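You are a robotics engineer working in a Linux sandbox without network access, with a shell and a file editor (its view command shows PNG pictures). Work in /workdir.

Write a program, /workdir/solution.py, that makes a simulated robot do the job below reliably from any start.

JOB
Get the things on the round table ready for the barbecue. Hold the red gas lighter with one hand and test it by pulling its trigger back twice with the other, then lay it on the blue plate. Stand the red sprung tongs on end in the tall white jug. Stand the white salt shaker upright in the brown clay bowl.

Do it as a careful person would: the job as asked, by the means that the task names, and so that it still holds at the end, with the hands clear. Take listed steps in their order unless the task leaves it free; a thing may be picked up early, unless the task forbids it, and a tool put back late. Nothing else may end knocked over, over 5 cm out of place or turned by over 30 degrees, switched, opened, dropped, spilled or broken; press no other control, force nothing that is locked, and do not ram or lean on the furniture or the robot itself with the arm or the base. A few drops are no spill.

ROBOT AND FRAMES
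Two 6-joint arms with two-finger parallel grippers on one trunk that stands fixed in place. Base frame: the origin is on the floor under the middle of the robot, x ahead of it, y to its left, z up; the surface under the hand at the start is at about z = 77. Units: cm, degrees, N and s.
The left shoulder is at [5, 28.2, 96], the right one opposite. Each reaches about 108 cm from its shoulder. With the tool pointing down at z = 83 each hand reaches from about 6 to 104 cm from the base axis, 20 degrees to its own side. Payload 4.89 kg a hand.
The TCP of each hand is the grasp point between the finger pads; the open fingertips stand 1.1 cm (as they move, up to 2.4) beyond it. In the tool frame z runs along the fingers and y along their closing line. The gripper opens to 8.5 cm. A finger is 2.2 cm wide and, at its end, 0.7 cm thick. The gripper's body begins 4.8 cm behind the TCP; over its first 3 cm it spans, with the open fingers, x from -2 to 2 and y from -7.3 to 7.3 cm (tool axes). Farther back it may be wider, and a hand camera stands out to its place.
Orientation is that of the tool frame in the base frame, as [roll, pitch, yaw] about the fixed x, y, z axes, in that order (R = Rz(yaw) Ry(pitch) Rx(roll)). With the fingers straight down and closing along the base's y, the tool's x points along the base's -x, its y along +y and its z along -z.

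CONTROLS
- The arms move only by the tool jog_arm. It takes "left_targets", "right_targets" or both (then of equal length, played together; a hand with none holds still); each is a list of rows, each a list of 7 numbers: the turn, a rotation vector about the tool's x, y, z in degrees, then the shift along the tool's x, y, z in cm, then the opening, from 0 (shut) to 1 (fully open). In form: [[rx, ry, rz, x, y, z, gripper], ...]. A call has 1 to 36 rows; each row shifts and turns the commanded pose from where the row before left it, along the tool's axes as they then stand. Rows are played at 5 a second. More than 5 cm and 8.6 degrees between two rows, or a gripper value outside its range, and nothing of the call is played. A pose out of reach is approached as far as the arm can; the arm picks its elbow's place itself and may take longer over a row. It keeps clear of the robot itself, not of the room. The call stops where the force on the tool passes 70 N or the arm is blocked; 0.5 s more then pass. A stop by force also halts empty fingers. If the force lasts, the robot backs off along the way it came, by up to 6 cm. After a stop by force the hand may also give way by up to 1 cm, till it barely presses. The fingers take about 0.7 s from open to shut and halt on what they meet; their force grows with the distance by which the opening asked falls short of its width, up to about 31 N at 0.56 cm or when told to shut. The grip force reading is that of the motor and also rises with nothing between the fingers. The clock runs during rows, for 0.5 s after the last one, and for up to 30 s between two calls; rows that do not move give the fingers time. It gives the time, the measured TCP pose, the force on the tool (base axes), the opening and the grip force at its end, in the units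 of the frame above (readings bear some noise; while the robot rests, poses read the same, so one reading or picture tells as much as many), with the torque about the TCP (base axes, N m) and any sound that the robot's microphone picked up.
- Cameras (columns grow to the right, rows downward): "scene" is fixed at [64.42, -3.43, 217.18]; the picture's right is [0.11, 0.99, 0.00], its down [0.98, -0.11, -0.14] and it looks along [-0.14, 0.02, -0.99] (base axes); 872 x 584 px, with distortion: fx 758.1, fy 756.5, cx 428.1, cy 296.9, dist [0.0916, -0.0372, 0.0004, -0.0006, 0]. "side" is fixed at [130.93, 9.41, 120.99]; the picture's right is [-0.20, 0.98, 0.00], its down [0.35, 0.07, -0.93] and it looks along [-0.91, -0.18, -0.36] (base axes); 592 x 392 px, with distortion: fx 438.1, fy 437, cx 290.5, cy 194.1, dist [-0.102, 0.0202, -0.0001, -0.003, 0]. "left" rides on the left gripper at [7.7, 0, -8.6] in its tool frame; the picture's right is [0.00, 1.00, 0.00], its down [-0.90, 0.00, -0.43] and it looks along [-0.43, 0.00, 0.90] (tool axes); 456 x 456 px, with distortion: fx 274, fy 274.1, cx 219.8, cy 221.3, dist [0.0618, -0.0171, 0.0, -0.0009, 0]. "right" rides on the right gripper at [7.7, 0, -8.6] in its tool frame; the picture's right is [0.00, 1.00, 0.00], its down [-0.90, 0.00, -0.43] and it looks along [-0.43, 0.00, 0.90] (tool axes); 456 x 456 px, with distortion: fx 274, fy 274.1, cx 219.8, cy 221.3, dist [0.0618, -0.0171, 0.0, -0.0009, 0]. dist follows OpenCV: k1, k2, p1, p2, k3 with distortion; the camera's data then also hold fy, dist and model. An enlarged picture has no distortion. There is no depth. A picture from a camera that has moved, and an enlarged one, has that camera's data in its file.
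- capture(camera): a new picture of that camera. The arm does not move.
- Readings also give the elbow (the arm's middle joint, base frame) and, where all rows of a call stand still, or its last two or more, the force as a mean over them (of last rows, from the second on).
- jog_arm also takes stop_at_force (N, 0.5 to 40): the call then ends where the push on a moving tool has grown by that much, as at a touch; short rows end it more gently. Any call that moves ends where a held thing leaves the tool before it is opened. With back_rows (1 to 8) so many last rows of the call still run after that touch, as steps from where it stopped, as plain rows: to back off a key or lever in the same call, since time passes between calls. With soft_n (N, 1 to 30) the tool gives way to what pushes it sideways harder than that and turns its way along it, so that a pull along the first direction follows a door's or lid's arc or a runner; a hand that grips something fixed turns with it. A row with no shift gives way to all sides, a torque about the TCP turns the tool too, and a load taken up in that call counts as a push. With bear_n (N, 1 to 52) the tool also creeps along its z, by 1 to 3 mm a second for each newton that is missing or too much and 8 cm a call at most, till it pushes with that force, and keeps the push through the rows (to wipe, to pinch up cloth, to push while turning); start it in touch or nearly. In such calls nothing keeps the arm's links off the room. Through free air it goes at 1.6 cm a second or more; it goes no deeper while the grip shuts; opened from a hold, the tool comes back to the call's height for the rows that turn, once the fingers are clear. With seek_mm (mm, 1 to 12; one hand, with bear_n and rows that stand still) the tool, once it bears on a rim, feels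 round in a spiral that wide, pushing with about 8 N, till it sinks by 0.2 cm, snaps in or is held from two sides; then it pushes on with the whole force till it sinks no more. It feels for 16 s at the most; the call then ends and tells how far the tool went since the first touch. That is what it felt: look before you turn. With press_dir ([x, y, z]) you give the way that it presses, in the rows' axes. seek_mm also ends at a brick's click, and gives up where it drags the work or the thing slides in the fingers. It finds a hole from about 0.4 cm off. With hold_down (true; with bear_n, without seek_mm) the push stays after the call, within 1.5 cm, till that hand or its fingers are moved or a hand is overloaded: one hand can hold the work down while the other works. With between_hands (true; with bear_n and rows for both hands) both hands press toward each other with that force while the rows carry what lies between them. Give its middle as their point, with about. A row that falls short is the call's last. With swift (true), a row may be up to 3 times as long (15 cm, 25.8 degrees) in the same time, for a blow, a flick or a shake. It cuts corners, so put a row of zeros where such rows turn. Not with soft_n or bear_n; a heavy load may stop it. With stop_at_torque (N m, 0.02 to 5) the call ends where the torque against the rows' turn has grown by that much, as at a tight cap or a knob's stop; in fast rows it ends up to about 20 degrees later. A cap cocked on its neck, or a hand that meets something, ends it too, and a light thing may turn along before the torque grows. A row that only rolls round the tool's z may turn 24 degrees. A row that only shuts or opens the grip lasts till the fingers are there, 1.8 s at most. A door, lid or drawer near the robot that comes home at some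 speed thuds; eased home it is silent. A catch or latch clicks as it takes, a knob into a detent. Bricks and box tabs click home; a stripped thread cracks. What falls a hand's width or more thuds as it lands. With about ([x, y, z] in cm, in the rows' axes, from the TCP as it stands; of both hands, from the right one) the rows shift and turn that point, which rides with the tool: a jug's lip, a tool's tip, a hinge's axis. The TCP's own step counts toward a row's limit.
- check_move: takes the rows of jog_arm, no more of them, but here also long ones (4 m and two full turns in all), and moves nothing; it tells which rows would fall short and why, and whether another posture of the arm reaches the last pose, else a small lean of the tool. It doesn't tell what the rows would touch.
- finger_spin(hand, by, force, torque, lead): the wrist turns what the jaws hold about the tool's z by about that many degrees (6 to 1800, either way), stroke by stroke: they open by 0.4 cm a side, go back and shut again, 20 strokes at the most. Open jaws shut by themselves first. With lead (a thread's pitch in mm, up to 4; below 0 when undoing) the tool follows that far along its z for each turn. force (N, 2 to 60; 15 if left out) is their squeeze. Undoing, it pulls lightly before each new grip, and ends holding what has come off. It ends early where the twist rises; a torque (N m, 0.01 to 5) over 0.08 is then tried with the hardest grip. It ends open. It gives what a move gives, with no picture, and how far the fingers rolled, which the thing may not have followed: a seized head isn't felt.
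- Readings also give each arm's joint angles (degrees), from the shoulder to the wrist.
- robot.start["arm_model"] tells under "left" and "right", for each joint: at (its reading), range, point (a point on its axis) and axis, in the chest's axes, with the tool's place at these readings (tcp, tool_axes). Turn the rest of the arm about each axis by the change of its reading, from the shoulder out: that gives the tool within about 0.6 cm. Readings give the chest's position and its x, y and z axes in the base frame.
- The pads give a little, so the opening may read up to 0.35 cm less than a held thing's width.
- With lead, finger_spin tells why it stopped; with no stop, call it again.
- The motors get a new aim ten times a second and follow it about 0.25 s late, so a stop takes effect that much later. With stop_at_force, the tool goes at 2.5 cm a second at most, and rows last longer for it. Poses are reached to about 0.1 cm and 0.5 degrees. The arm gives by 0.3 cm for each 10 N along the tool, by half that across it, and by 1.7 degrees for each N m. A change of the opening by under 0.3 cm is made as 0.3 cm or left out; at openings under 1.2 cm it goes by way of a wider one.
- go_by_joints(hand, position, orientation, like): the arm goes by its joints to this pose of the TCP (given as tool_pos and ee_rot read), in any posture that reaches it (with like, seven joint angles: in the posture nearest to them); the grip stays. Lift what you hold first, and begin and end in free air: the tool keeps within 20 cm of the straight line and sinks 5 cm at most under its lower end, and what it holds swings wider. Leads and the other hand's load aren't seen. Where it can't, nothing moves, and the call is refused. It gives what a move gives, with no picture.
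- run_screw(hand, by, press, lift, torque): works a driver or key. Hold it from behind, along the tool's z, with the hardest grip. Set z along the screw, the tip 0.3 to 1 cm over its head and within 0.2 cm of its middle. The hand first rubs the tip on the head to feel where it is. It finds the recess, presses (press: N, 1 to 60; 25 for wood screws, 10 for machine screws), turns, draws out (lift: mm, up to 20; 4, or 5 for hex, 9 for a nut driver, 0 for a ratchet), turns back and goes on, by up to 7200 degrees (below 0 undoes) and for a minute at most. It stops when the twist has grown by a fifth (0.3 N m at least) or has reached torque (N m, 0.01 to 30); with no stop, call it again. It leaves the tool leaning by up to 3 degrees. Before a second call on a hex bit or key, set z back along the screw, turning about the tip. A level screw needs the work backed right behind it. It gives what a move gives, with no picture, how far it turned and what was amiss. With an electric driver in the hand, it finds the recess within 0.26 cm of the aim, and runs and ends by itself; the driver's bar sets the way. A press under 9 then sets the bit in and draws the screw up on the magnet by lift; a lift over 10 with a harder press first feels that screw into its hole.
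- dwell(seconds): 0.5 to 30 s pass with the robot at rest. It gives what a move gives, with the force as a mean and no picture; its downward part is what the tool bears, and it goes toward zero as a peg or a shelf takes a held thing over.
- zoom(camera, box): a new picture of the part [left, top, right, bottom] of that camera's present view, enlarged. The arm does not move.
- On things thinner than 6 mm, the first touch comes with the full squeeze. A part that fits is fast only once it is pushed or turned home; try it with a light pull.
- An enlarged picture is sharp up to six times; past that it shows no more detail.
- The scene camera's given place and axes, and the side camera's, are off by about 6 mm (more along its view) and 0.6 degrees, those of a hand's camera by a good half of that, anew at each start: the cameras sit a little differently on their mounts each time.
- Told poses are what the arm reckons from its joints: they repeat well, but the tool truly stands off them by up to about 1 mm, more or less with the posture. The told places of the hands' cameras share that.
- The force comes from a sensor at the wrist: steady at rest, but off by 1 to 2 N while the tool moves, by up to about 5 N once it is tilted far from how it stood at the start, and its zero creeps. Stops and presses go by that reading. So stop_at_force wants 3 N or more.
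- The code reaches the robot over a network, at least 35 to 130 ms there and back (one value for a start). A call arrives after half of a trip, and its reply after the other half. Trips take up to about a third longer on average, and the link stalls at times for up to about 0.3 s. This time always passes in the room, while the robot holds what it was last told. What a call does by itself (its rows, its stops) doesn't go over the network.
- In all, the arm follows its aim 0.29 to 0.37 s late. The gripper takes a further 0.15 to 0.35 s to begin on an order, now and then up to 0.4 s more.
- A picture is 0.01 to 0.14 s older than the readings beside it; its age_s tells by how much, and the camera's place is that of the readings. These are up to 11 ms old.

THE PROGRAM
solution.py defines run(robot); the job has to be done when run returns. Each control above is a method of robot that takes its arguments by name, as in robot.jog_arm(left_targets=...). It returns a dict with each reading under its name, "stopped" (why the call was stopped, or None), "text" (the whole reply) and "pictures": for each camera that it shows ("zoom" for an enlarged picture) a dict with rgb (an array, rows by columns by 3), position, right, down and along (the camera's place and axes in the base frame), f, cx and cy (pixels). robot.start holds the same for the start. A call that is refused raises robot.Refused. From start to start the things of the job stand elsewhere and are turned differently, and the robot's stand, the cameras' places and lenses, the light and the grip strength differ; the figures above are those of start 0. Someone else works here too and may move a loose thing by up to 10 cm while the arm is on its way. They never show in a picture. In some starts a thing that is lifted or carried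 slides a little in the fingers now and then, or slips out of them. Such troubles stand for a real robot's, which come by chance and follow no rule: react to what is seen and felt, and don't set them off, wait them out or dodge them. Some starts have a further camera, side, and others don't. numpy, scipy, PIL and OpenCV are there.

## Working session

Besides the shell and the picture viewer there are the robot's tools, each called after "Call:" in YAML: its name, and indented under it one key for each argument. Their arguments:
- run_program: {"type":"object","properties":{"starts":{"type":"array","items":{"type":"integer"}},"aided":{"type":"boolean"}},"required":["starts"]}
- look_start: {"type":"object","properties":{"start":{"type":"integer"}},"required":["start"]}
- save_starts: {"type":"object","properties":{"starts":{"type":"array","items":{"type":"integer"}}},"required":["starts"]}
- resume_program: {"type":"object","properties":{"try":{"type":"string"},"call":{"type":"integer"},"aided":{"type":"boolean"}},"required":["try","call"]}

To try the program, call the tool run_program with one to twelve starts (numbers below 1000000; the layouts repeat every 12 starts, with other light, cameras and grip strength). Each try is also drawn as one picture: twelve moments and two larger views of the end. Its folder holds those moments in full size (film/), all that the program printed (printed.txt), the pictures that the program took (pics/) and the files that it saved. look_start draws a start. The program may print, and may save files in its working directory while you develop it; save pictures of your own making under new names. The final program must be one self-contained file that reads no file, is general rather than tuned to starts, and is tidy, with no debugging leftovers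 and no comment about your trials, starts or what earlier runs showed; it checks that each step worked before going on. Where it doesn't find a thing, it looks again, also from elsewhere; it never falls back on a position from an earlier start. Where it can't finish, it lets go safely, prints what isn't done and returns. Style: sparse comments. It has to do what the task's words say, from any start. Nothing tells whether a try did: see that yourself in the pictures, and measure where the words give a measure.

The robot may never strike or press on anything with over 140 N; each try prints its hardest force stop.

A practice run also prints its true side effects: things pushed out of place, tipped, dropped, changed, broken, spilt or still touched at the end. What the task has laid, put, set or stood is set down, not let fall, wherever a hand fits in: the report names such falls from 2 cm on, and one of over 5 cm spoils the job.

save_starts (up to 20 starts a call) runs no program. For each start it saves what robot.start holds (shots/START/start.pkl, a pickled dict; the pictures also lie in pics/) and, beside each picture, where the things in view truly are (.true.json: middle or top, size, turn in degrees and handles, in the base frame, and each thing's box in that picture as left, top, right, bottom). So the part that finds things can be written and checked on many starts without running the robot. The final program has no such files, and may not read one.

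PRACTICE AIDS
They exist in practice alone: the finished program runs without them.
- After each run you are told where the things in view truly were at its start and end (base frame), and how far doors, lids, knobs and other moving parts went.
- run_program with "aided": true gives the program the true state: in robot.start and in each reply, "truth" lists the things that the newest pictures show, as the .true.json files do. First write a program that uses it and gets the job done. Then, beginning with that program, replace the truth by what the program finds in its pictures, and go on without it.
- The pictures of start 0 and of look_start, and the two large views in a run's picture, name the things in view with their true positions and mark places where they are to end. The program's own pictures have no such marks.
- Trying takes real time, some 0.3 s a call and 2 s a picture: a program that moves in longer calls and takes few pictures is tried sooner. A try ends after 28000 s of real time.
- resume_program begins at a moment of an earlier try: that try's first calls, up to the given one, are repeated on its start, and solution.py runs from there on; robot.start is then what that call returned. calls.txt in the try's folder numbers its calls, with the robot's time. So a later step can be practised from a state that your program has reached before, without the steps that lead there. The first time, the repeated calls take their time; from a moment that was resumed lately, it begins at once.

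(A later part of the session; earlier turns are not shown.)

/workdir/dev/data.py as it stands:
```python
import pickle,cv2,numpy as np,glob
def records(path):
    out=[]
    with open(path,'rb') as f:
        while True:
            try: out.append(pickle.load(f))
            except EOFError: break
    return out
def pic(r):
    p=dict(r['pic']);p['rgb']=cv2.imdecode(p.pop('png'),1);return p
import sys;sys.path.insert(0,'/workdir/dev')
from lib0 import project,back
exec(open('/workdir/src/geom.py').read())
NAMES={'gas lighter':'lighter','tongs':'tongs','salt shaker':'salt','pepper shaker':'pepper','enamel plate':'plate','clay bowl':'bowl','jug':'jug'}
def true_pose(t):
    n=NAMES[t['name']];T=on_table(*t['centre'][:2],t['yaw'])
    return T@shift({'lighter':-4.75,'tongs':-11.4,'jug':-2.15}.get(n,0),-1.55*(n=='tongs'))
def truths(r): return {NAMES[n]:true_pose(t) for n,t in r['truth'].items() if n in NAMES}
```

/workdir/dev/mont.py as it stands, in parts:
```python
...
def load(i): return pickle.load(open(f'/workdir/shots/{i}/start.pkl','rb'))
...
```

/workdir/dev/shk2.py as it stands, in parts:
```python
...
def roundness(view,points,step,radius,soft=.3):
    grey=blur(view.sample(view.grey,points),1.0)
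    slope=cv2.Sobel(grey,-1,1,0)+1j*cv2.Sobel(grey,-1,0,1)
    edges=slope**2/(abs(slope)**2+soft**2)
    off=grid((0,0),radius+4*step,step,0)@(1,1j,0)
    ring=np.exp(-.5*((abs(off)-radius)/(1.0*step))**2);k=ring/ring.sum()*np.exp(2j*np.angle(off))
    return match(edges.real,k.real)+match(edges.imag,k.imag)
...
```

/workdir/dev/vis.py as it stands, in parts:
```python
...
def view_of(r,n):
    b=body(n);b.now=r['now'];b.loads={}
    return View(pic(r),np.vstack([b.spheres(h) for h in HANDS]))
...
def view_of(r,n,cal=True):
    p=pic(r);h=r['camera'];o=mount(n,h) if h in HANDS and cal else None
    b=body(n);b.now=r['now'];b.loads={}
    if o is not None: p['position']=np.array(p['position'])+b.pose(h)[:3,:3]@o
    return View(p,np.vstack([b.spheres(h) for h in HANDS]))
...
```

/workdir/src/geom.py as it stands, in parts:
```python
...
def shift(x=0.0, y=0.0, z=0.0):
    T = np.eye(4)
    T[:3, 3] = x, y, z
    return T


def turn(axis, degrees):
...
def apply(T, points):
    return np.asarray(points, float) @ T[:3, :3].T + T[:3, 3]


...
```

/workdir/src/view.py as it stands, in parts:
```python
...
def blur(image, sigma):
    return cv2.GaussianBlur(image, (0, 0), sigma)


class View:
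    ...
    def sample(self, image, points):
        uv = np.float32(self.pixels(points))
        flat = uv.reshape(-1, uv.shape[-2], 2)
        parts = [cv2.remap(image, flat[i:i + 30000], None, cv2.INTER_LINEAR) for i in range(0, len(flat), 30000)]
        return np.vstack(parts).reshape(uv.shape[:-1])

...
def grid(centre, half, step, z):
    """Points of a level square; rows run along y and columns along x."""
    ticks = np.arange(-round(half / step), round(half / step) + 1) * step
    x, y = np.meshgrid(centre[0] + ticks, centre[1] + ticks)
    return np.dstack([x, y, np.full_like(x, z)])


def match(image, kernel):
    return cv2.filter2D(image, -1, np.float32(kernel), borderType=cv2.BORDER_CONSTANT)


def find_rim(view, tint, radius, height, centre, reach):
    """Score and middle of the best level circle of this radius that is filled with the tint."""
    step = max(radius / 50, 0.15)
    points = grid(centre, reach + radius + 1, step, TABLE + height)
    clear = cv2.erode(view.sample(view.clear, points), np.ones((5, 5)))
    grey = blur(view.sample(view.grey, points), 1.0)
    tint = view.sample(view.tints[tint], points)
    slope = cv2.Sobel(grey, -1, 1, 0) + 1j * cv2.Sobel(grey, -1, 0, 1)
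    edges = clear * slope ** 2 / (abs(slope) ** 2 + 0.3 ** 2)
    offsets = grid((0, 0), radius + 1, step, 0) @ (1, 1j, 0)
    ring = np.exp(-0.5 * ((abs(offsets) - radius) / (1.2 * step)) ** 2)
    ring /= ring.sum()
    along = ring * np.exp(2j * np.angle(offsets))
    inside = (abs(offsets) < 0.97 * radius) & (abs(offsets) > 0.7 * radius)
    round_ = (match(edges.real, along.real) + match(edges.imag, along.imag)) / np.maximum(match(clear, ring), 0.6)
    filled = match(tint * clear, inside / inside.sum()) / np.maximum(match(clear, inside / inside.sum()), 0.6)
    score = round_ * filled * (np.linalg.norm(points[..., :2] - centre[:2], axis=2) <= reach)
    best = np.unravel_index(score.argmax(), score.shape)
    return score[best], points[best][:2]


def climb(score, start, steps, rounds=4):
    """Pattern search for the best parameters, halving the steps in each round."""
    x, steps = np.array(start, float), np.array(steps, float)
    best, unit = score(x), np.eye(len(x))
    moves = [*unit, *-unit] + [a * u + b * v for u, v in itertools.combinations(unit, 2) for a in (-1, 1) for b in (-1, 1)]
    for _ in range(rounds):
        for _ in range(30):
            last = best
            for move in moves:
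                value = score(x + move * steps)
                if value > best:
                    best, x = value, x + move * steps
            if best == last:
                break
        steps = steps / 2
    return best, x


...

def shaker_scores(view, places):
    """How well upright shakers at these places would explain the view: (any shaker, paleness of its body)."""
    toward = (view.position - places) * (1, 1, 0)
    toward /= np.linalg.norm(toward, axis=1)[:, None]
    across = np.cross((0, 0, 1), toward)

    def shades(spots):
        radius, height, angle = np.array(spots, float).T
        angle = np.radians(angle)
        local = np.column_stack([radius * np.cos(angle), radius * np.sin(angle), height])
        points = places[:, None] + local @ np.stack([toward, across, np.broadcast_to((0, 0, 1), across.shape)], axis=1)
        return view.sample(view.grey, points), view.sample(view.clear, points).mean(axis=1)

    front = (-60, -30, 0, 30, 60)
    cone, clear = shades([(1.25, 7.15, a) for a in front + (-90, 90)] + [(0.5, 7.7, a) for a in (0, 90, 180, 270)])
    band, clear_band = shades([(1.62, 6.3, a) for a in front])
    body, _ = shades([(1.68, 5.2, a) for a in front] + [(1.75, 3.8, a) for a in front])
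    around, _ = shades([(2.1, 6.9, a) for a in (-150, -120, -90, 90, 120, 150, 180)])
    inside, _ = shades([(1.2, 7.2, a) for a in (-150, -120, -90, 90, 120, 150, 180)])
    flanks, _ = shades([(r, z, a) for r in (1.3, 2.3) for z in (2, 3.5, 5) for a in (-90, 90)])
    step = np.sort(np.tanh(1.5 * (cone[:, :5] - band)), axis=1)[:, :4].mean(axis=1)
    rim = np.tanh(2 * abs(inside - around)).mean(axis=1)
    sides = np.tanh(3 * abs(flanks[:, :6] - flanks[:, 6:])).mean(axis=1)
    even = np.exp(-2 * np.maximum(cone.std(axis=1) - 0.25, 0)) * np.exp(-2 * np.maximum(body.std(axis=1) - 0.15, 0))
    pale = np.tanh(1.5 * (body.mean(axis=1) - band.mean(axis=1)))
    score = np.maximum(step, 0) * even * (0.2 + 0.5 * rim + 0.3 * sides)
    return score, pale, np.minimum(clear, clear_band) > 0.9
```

```bash
cd /workdir && python3 - <<'E'
s=open('src/view.py').read()
a=s.index("def find_rim");b=s.index("def climb")
s=s[:a]+'''def roundness(view, points, radius):
    """How far the edges round each point of a level grid run along a circle of this radius."""
    step = points[0, 1, 0] - points[0, 0, 0]
    clear = cv2.erode(view.sample(view.clear, points), np.ones((5, 5)))
    grey = blur(view.sample(view.grey, points), 1.0)
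    slope = cv2.Sobel(grey, -1, 1, 0) + 1j * cv2.Sobel(grey, -1, 0, 1)
    edges = clear * slope ** 2 / (abs(slope) ** 2 + 0.3 ** 2)
    offsets = grid((0, 0), radius + 4 * step, step, 0) @ (1, 1j, 0)
    circle = np.exp(-0.5 * ((abs(offsets) - radius) / (1.1 * step)) ** 2)
    circle /= circle.sum()
    along = circle * np.exp(2j * np.angle(offsets))
    return np.maximum(match(edges.real, along.real) + match(edges.imag, along.imag), 0) / \\
        np.maximum(match(clear, circle), 0.6)


def peaks(score, points, spacing, count):
    score = score.copy()
    for _ in range(count):
        i = np.unravel_index(score.argmax(), score.shape)
        if score[i] <= 0:
            return
        yield score[i], i
        cv2.circle(score, i[::-1], int(spacing / (points[0, 1, 0] - points[0, 0, 0])), 0, -1)


def within(points, centre, reach):
    return np.hypot(points[..., 0] - centre[0], points[..., 1] - centre[1]) <= reach


def find_rim(view, tint, radius, height, centre, reach):
    """Score and middle of the best level circle of this radius that is filled with the tint."""
    step = max(radius / 70, 0.15)
    points = grid(centre, reach + radius + 1, step, TABLE + height)
    clear = view.sample(view.clear, points)
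    inside = abs(abs(grid((0, 0), radius, step, 0) @ (1, 1j, 0)) / radius - 0.83) < 0.14
    inside = inside / inside.sum()
    filled = match(view.sample(view.tints[tint], points) * clear, inside) / np.maximum(match(clear, inside), 0.6)
    score = roundness(view, points, radius) * filled * within(points, centre, reach)
    best = np.unravel_index(score.argmax(), score.shape)
    return score[best], points[best][:2]


'''+s[b:]
a=s.index("def shaker_scores")
s=s[:a]+'''def find_shakers(view, centre, reach, floor=TABLE):
    """Score, place and paleness of what looks like an upright shaker with a round metal cap."""
    points = grid(centre, reach + 2, 0.11, floor + 6.9)
    top = cv2.dilate(roundness(view, points + (0, 0, 0.85), 0.72), np.ones((3, 3)))
    score = np.sqrt(roundness(view, points, 1.55) * top) * within(points, centre, reach)
    found = []
    for value, i in peaks(score, points, 1.0, 25):
        T = shift(*points[i][:2], floor) @ turn("z", np.degrees(np.arctan2(*(view.position - points[i])[1::-1])))

        def shade(radius, height, angles=(-60, -30, 0, 30, 60), image=view.grey):
            a = np.radians(angles)
            return view.sample(image, apply(T, np.column_stack([radius * np.cos(a), radius * np.sin(a), height + 0 * a])))

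        cone, band = shade(1.2, 7.25), shade(1.6, 6.4)
        sides = [abs(shade(1.35, z, (-90, 90)) - shade(2.15, z, (-90, 90))) for z in (2, 3.5, 5, 7)]
        body = np.median([shade(1.65, 5.3), shade(1.7, 4.4)])
        step = np.sort(np.tanh(3 * (cone - band)))[:4].mean()
        found.append((value, step, np.tanh(4 * np.array(sides)).mean(), body - np.median(cone), body - np.median(band), shade(0.4, 7.75, image=view.white).mean(), shade(1.6, 6.4, image=view.clear).min(), *T[:2, 3]))
    return found
'''
open('src/view.py','w').write(s)
E
cat > dev/shk3.py <<'E'
exec(open('/workdir/dev/vis.py').read())
rows=[]
for s in range(1,13):
    R=records(f'/workdir/runs/008_start{s}/data.pkl');v=view_of(R[0],s);tab=find_rim(v,'table',55,0,np.array([80,0]),45)[1]
    pep=truths(R[-1])['pepper']
    for i,r in enumerate(R):
        if r['loads'] or r['truth'].get('salt shaker',{}).get('foot_top_z',[77])[0]>77.2: continue
        if r['camera']=='scene' and i: continue
        if s==6 and i>26: continue
        v=view_of(r,s);T=truths(R[23]);T['pepper']=pep;T.update(truths(r))
        if r['camera']!='scene' and v.position[2]<100 and i<23: continue
        for f in find_shakers(v,tab,53):
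            c=np.array([*f[-2:],TABLE]);d=v.position-c-(0,0,6);D=np.linalg.norm(d);ang=np.degrees(np.arccos(d[2]/D))
            dd=[np.linalg.norm(T[n][:3,3]-c) if n in T else 99 for n in ('salt','pepper')];tol=2.6 if i==0 else 1.2
            rows.append((s,i,1 if dd[0]<tol else 2 if dd[1]<tol else 0,min(dd),ang,v.f/D,*f))
np.save('dev/shk.npy',rows)
E
time python3 dev/shk3.py; python3 - <<'E'
import numpy as np
np.set_printoptions(linewidth=200,suppress=True,precision=2)
a=np.load('/workdir/dev/shk.npy');a=a[(a[:,4]<63)&(a[:,12]>.9)]
seen=set();keep=[]
for r in a:
    k=tuple(r[:3]);keep.append(r[2]==0 and r[3]>3 or (r[2]>0 and k not in seen));seen.add(k)
a=a[np.array(keep)]
for k in (0,1,2):
    b=a[a[:,2]==k];print(k,len(b))
    for j,n in zip(range(6,12),'round step sides body-cone body-band white'.split()): print('  ',n,np.percentile(b[:,j],[0,2,10,50,90,98,100]))
    sc=b[:,6]*np.sqrt(np.clip(b[:,7],0,1))*(.5+.5*b[:,8])*np.clip((b[:,11]-30)/40,0,1);o=np.argsort(sc)[::(1 if k else -1)][:8];print(np.column_stack([sc,b])[o,:13])
E
```

```text
0 2543
   round [0.19 0.24 0.26 0.3  0.38 0.49 0.7 ]
   step [-1.   -0.98 -0.83 -0.27  0.58  0.88  1.  ]
   sides [0.13 0.26 0.36 0.57 0.8  0.92 1.  ]
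   body-cone [-2.17 -1.21 -0.65  0.05  0.63  1.2   2.19]
   body-band [-1.64 -0.91 -0.37 -0.    0.28  0.66  1.78]
   white [  0.26   1.73   6.58  39.68 189.54 253.45 254.82]
[[  0.56   4.    31.     0.    10.71  25.49  15.92   0.69   0.85   0.76  -0.72  -0.2  242.48]
 [  0.52   3.     0.     0.    23.14   7.13   4.59   0.68   0.66   0.9   -0.43  -0.1  252.78]
 [  0.51   8.     0.     0.    32.12   6.28   4.72   0.66   0.65   0.91  -0.33  -0.07 226.09]
 [  0.5   11.    30.     0.    10.23  31.16  21.1    0.67   0.83   0.61  -1.03  -0.46 251.58]
 [  0.49   9.     0.     0.    14.68  11.92   5.34   0.64   0.68   0.88  -0.38  -0.09 251.4 ]
 [  0.49   4.    32.     0.     9.79  25.65  21.89   0.61   0.87   0.7   -0.6   -0.07 209.62]
 [  0.48  12.    23.     0.    28.41  11.     7.61   0.67   0.61   0.84  -0.45  -0.1  228.81]
 [  0.48   4.     0.     0.    22.31   5.36   3.83   0.61   0.68   0.93  -0.36  -0.07 253.36]]
1 59
   round [0.37 0.45 0.56 0.66 0.72 0.75 0.75]
   step [-0.09  0.39  0.63  0.99  1.    1.    1.  ]
   sides [0.53 0.54 0.64 0.87 0.98 0.99 1.  ]
   body-cone [-0.47 -0.4  -0.3  -0.06  0.14  0.33  0.43]
   body-band [-0.11  0.01  0.27  1.24  1.64  1.75  1.85]
   white [ 71.58  79.57 125.2  219.63 254.41 254.58 254.63]
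[[  0.    12.     0.     1.     1.93  19.1    5.6    0.66  -0.09   0.8   -0.06  -0.11 232.01]
 [  0.32  10.     0.     1.     0.27  18.46   3.09   0.61   0.47   0.55   0.1    0.28 219.41]
 [  0.32  11.    28.     1.     0.38  41.08   5.94   0.43   0.95   0.53  -0.12   1.36 253.14]
 [  0.35  10.    25.     1.     0.4   42.99   7.5    0.37   1.     0.9    0.22   1.62 135.02]
 [  0.37   9.     0.     1.     0.64  19.13   5.15   0.67   0.37   0.82  -0.23   0.1  243.87]
 [  0.43   8.     0.     1.     0.72  15.76   4.57   0.61   0.81   0.57  -0.06   0.29 229.86]
 [  0.43   5.    25.     1.     0.06  23.04  14.47   0.66   0.48   0.91  -0.02   0.43 149.61]
 [  0.45   4.     0.     1.     0.57  16.58   3.68   0.65   0.53   0.89  -0.26   0.09 252.63]]
2 50
   round [0.36 0.38 0.55 0.62 0.72 0.77 0.79]
   step [0.75 0.94 0.96 1.   1.   1.   1.  ]
   sides [0.71 0.73 0.77 0.88 0.97 0.99 0.99]
   body-cone [-1.68 -1.66 -1.57 -1.43 -1.24 -1.21 -1.08]
   body-band [-0.48 -0.42 -0.13  0.22  0.36  0.41  0.5 ]
   white [103.93 122.93 154.53 215.52 242.68 254.43 254.97]
[[  0.33   7.    24.     2.     0.18  43.89   7.35   0.36   1.     0.85  -1.66   0.18 224.36]
 [  0.34   8.    27.     2.     0.25  43.22   7.47   0.38   1.     0.82  -1.5    0.36 216.61]
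 [  0.48   4.    19.     2.     0.11  61.94   3.95   0.55   0.98   0.75  -1.32  -0.12 135.99]
 [  0.49   4.    30.     2.     0.28  38.73   6.46   0.51   1.     0.92  -1.4    0.14 169.51]
 [  0.5    4.    31.     2.     0.15  56.71   9.68   0.52   1.     0.91  -1.6    0.24 183.88]
 [  0.52  10.     1.     2.     0.44  59.82   3.48   0.58   1.     0.77  -1.45   0.03 123.32]
 [  0.52   1.    23.     2.     0.03  45.67   5.53   0.61   1.     0.71  -1.28   0.32 155.17]
 [  0.53   2.    22.     2.     0.17  51.16   3.96   0.55   0.99   0.94  -1.57   0.24 216.04]]
real	1m45.977s
user	1m40.795s
sys	0m9.166s
```

```bash
cd /workdir && grep -h -E "press|heard|station|trigger" runs/007_start0/printed.txt runs/008_start{2,3,9,12}/printed.txt | cut -c1-200; ls runs/008_start9; grep -n "" runs/008_start9/calls.txt | sed -n 14,32p | cut -c1-200; grep -n -B1 -A3 "stopped" runs/008_start9/printed.txt | head -30 | cut -c1-250
```

```text
station [ 42. -10.  86.] 90.0 lean 25 2.5
trigger [1.92 0.05 2.53]
   heard click call 32
press True [-0.03  0.   -0.52] click [-0.1, -0.6, 2.9] 0.38
   heard click call 34
press True [-0.03 -0.01 -0.58] click [-0.5, -0.8, 2.0] 0.29
station [ 52. -10.  86.] 90.0 lean 25 2.5
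trigger [2.03 0.08 2.57]
   heard click call 24
press True [-0.   -0.09 -0.62] click [0.1, 0.4, 2.0] 0.31
   heard click call 26
press True [-0.04 -0.02 -0.8 ] click [0.0, 0.1, 2.1] 0.29
station [52. 10. 86.] -90.0 lean 25 2.5
trigger [ 2.05 -0.02  2.57]
   heard click call 24
press True [-0.    0.07 -0.58] click [1.3, 0.8, 3.2] 0.33
   heard click call 26
press True [-0.03  0.02 -0.75] click [0.9, 0.4, 2.7] 0.32
station [ 42. -10.  86.] 90.0 lean 25 2.5
trigger [ 2.01 -0.09  2.59]
   heard click call 24
press True [ 0.06 -0.06 -0.58] click [-1.2, 0.0, 1.1] 0.3
   heard click call 26
press True [-0.02  0.01 -0.78] click [-1.0, 0.1, 1.1] 0.32
station [ 42. -10.  86.] 90.0 lean 25 2.5
trigger [2.   0.07 2.58]
   heard click call 24
press True [ 0.06 -0.04 -0.57] click [0.0, -0.4, 2.0] 0.3
   heard click call 26
press True [-0.03  0.   -0.72] click [0.5, -0.8, 1.4] 0.3
calls.txt
data.pkl
film
film.png
pics
printed.txt
solution.py
14:14 19.1 s capture
15:15 20.5 s jog_arm
16:16 22.4 s jog_arm
17:17 23.8 s jog_arm
18:18 27.2 s jog_arm
19:19 27.2 s capture
20:20 27.3 s capture
21:21 28.6 s jog_arm
22:22 28.7 s capture
23:23 30.0 s jog_arm
24:24 34.6 s jog_arm
25:25 35.7 s jog_arm
26:26 40.7 s jog_arm
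27:27 42.4 s jog_arm
28:28 45.9 s jog_arm
29:29 47.8 s jog_arm
30:30 49.8 s jog_arm
31:31 49.9 s capture
32:32 49.9 s capture
14-   heard click call 24
15:   stopped: stopped in row 20 (left hand): the force on the tool changed by as much as was asked; the commanded pose now l
16-press True [ 0.06 -0.06 -0.58] click [-1.2, 0.0, 1.1] 0.3
17-   in hand gas lighter [-4.73  0.04  4.99] tilt 0 z [85.8, 88.1] open 2.59 40.7 F [-2.3, 2.2, 0.7] t 35.7 call 25
18-   in hand gas lighter [-4.78  0.    4.9 ] tilt 1 z [85.4, 87.9] open 2.59 41.0 F [-2.2, 2.1, -1.2] t 40.7 call 26
19-   heard click call 26
20:   stopped: stopped in row 22 (left hand): the force on the tool changed by as much as was asked; the commanded pose now l
21-press True [-0.02  0.01 -0.78] click [-1.0, 0.1, 1.1] 0.32
22-   in hand gas lighter [-4.75 -0.01  4.94] tilt 1 z [85.5, 87.9] open 2.59 40.9 F [-2.0, 2.4, 0.9] t 42.4 call 27
23-   in hand gas lighter [-4.75  0.    4.94] tilt 1 z [85.5, 87.9] open 2.59 40.8 F [-2.1, 2.2, 0.7] t 45.9 call 28
--
28-   in hand gas lighter [-4.72  0.08  4.96] tilt 0 z [78.4, 80.7] open 2.59 40.9 F [-1.5, 2.6, 2.4] t 54.2 call 34
29:   stopped: stopped in row 13 (right hand): the force on the tool changed by as much as was asked; the commanded pose now 
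30-touch True at 0.0
31-plan tongs left lean 25.0 margins [2.5  1.16] [  2.  25. 127. 164.  68. -60.]
32-plan tongs left lean 25.0 margins [2.5  1.16] [  2.  25. 127. 164.  68. -60.]
--
40-   in hand tongs [-4.32 -0.23  3.67] tilt 82 z [77.3, 104.8] open 1.31 40.9 F [3.6, 2.0, 4.1] t 93.8 call 61
41:   stopped: stopped in row 11 (left hand): the force on the tool changed by as much as was asked; the commanded pose now l
42-touch True at 0.4
43-   ** MOVED tongs [60.1, 36.2, 91.0] -142.0 -> [61.7, 34.0, 90.9] 79.0 91 call 63 jog_arm [60.17, 35.46, 96.62] [38.0, -41.89, 114.04]
44-plan salt left lean 40.0 margins [1.1  1.06] [ 17.  84.  13. 135. 103.  16.]
--
53-   in hand salt shaker [0.8  0.04 1.76] tilt 0 z [77.5, 85.2] open 3.8 40.4 F [0.7, 2.7, 1.0] t 129.4 call 88
54:   stopped: stopped in row 13 (left hand): the force on the tool changed by as much as was asked; the commanded pose now l
55-touch True at 0.0
56-END {'name': 'gas lighter', 'centre': [60.6, -21.1, 79.3], 'size': [18.5, 2.6, 2.2], 'yaw': 75.0, 'tilt': 4, 'foot_top_z': [77.9, 80.6]}
57-END {'name': 'tongs', 'centre': [61.7, 34.3, 90.8], 'size': [26.9, 4.5, 3.0], 'yaw': -62.0, 'tilt': 90, 'foot_top_z': [77.4, 104.3], 'handles': [[60.3, 34.6, 94.0]]}
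```

```bash
cd /workdir && for s in 4 1 10 9 2; do echo == $s; grep -h -E "in hand tongs|plan tongs" runs/008_start$s/printed.txt | cut -c1-160 | uniq | head -9; done; python3 - <<'E'
exec(open('/workdir/dev/vis.py').read())
for s in (2,3,5,9,12):
    R=records(f'/workdir/runs/008_start{s}/data.pkl')
    for i in (16,17,18,21):
        h=list(R[17]['loads'])[0];print(s,i,R[i]['now'][h+'_force'],R[i]['now'][h+'_torque'],R[i]['now'][h+'_ee_rot'])
E
```

```text
== 4
plan tongs right lean 25.0 margins [2.5 1.1] [  27.   38.  102.  153.  111. -123.]
   in hand tongs [4.38 0.23 3.76] tilt 0 z [77.0, 80.0] open 1.36 33.4 F [-0.6, 0.2, 3.6] t 127.9 call 77
   in hand tongs [4.34 0.21 3.79] tilt 0 z [80.9, 84.0] open 1.36 33.0 F [-0.4, 1.1, -1.7] t 129.2 call 79
   in hand tongs [2.27 0.13 5.83] tilt 124 z [97.1, 121.4] open 1.47 29.0 F [-1.7, 0.9, -1.1] t 135.8 call 80
   in hand tongs [2.34 0.11 5.83] tilt 124 z [81.0, 105.3] open 1.47 29.8 F [-0.5, 0.3, -0.4] t 138.8 call 83
   in hand tongs [2.29 0.13 5.84] tilt 124 z [77.1, 101.5] open 1.47 29.3 F [-0.1, 0.6, 1.1] t 144.1 call 84
== 1
plan tongs left lean 25.0 margins [2.5  1.14] [14. 61. 44. 80. 89.  1.]
   in hand tongs [4.35 0.21 3.73] tilt 0 z [77.0, 80.0] open 1.36 34.9 F [-0.9, -0.1, 5.2] t 86.5 call 54
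   in hand tongs [4.41 0.21 3.69] tilt 0 z [80.8, 83.9] open 1.36 34.8 F [-1.5, -0.7, 0.2] t 87.9 call 56
   in hand tongs [3.74 0.18 5.11] tilt 93 z [94.7, 122.1] open 1.36 35.5 F [-0.6, 4.3, -3.9] t 93.2 call 57
   in hand tongs [4.08 0.19 4.9 ] tilt 92 z [78.6, 106.0] open 1.36 35.2 F [-1.2, 4.6, -3.7] t 96.4 call 60
   in hand tongs [4.09 0.25 4.91] tilt 92 z [77.3, 104.7] open 1.36 35.0 F [-0.9, 4.7, -1.5] t 98.8 call 61
== 10
plan tongs left lean 25.0 margins [2.5  1.23] [   2.   50.   66.   93.   80. -157.]
   in hand tongs [-4.33 -0.25  3.67] tilt 0 z [77.0, 80.0] open 1.32 26.6 F [2.1, 0.2, 1.8] t 91.9 call 56
   in hand tongs [-4.32 -0.22  3.66] tilt 0 z [80.9, 84.0] open 1.32 26.5 F [2.1, -0.4, -3.3] t 93.2 call 58
   in hand tongs [-4.23 -0.21  4.17] tilt 85 z [94.7, 122.1] open 1.36 26.9 F [-4.4, -1.8, -1.6] t 98.0 call 59
   in hand tongs [-4.22 -0.17  4.15] tilt 86 z [78.7, 106.1] open 1.36 26.6 F [-3.9, -2.7, -1.4] t 101.1 call 62
   in hand tongs [-4.26 -0.19  4.18] tilt 86 z [77.3, 104.7] open 1.36 27.0 F [-4.0, -2.3, 0.3] t 103.7 call 63
== 9
plan tongs left lean 25.0 margins [2.5  1.16] [  2.  25. 127. 164.  68. -60.]
   in hand tongs [-4.35 -0.22  3.55] tilt 0 z [77.0, 80.0] open 1.31 40.6 F [-1.1, 0.6, -0.7] t 81.0 call 54
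   in hand tongs [-4.38 -0.22  3.54] tilt 0 z [81.0, 84.0] open 1.31 40.6 F [-1.7, 0.6, -2.3] t 82.3 call 56
   in hand tongs [-4.28 -0.17  3.61] tilt 82 z [94.9, 122.3] open 1.37 40.6 F [4.1, 1.7, 1.4] t 88.0 call 57
   in hand tongs [-4.33 -0.18  3.61] tilt 82 z [78.9, 106.3] open 1.37 40.8 F [3.4, 1.7, 1.4] t 91.1 call 60
   in hand tongs [-4.32 -0.23  3.67] tilt 82 z [77.3, 104.8] open 1.31 40.9 F [3.6, 2.0, 4.1] t 93.8 call 61
== 2
plan tongs left lean 25.0 margins [2.5  1.07] [ 25.  39. 104. 165. 102.  26.]
   in hand tongs [-4.29 -0.22  3.57] tilt 0 z [77.0, 80.0] open 1.33 26.5 F [-0.3, -0.7, 1.3] t 88.9 call 54
   in hand tongs [-4.28 -0.23  3.62] tilt 0 z [80.9, 84.0] open 1.33 26.1 F [-0.2, -0.4, -0.9] t 90.3 call 56
   in hand tongs [-4.28 -0.2   3.7 ] tilt 82 z [95.0, 122.4] open 1.33 26.0 F [-0.5, 0.9, -1.3] t 95.5 call 57
   in hand tongs [-4.21 -0.17  3.63] tilt 82 z [78.9, 106.4] open 1.33 25.9 F [-0.2, 1.0, -1.2] t 98.7 call 60
   in hand tongs [-4.19 -0.23  3.66] tilt 82 z [77.3, 104.8] open 1.33 26.7 F [-0.4, 1.2, 0.7] t 101.4 call 61
2 16 [-0.6, -0.6, 0.8] [0.09, -0.04, 0.03] [179.9, 24.7, -176.7]
2 17 [-0.3, -0.7, 1.3] [0.1, 0.11, 0.04] [-179.9, 25.1, -177.1]
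2 18 [-0.5, 0.9, -1.3] [-0.12, -0.07, 0.17] [-179.6, -56.7, -130.4]
2 21 [-0.6, 0.9, 0.2] [-0.12, -0.08, 0.15] [-179.4, -56.8, -130.1]
3 16 [0.7, 1.5, -1.3] [-0.27, 0.16, 0.05] [-180.0, 25.2, 49.0]
3 17 [0.0, 0.8, 1.1] [-0.27, 0.05, 0.05] [-179.8, 24.8, 49.0]
3 18 [0.7, -6.4, 1.4] [0.21, 0.19, 0.2] [-180.0, -56.6, 80.0]
3 21 [0.4, -5.9, 3.0] [0.13, 0.18, 0.16] [-179.8, -57.6, 80.0]
5 16 [-0.8, 0.4, -1.6] [-0.06, 0.08, 0.04] [180.0, -34.8, -171.1]
5 17 [-0.6, 0.7, 2.0] [-0.09, 0.08, 0.07] [179.9, -35.1, -171.0]
5 18 [0.7, -1.7, -0.2] [0.22, 0.18, 0.13] [-179.9, 46.3, 170.3]
5 21 [0.6, -2.0, 0.5] [0.24, 0.13, 0.16] [179.7, 47.0, 169.6]
9 16 [-0.5, 1.3, -0.8] [-0.21, -0.09, -0.01] [179.9, 25.0, 115.0]
9 17 [-1.1, 0.6, -0.7] [-0.05, -0.12, 0.03] [180.0, 24.8, 115.1]
9 18 [4.1, 1.7, 1.4] [-0.42, 0.42, 0.43] [179.6, -57.1, 80.4]
9 21 [3.8, 2.5, 2.6] [-0.46, 0.41, 0.36] [-179.9, -57.4, 80.1]
12 16 [0.1, -1.2, -0.1] [0.13, 0.02, -0.01] [179.9, -25.1, -145.9]
12 17 [-1.2, -0.4, 1.9] [0.07, 0.06, 0.02] [180.0, -24.7, -146.4]
12 18 [-0.1, -0.4, -2.6] [0.1, -0.12, -0.01] [179.4, 56.9, -140.3]
12 21 [0.4, 0.3, -2.2] [0.14, -0.15, -0.02] [179.3, 57.8, -140.9]
```

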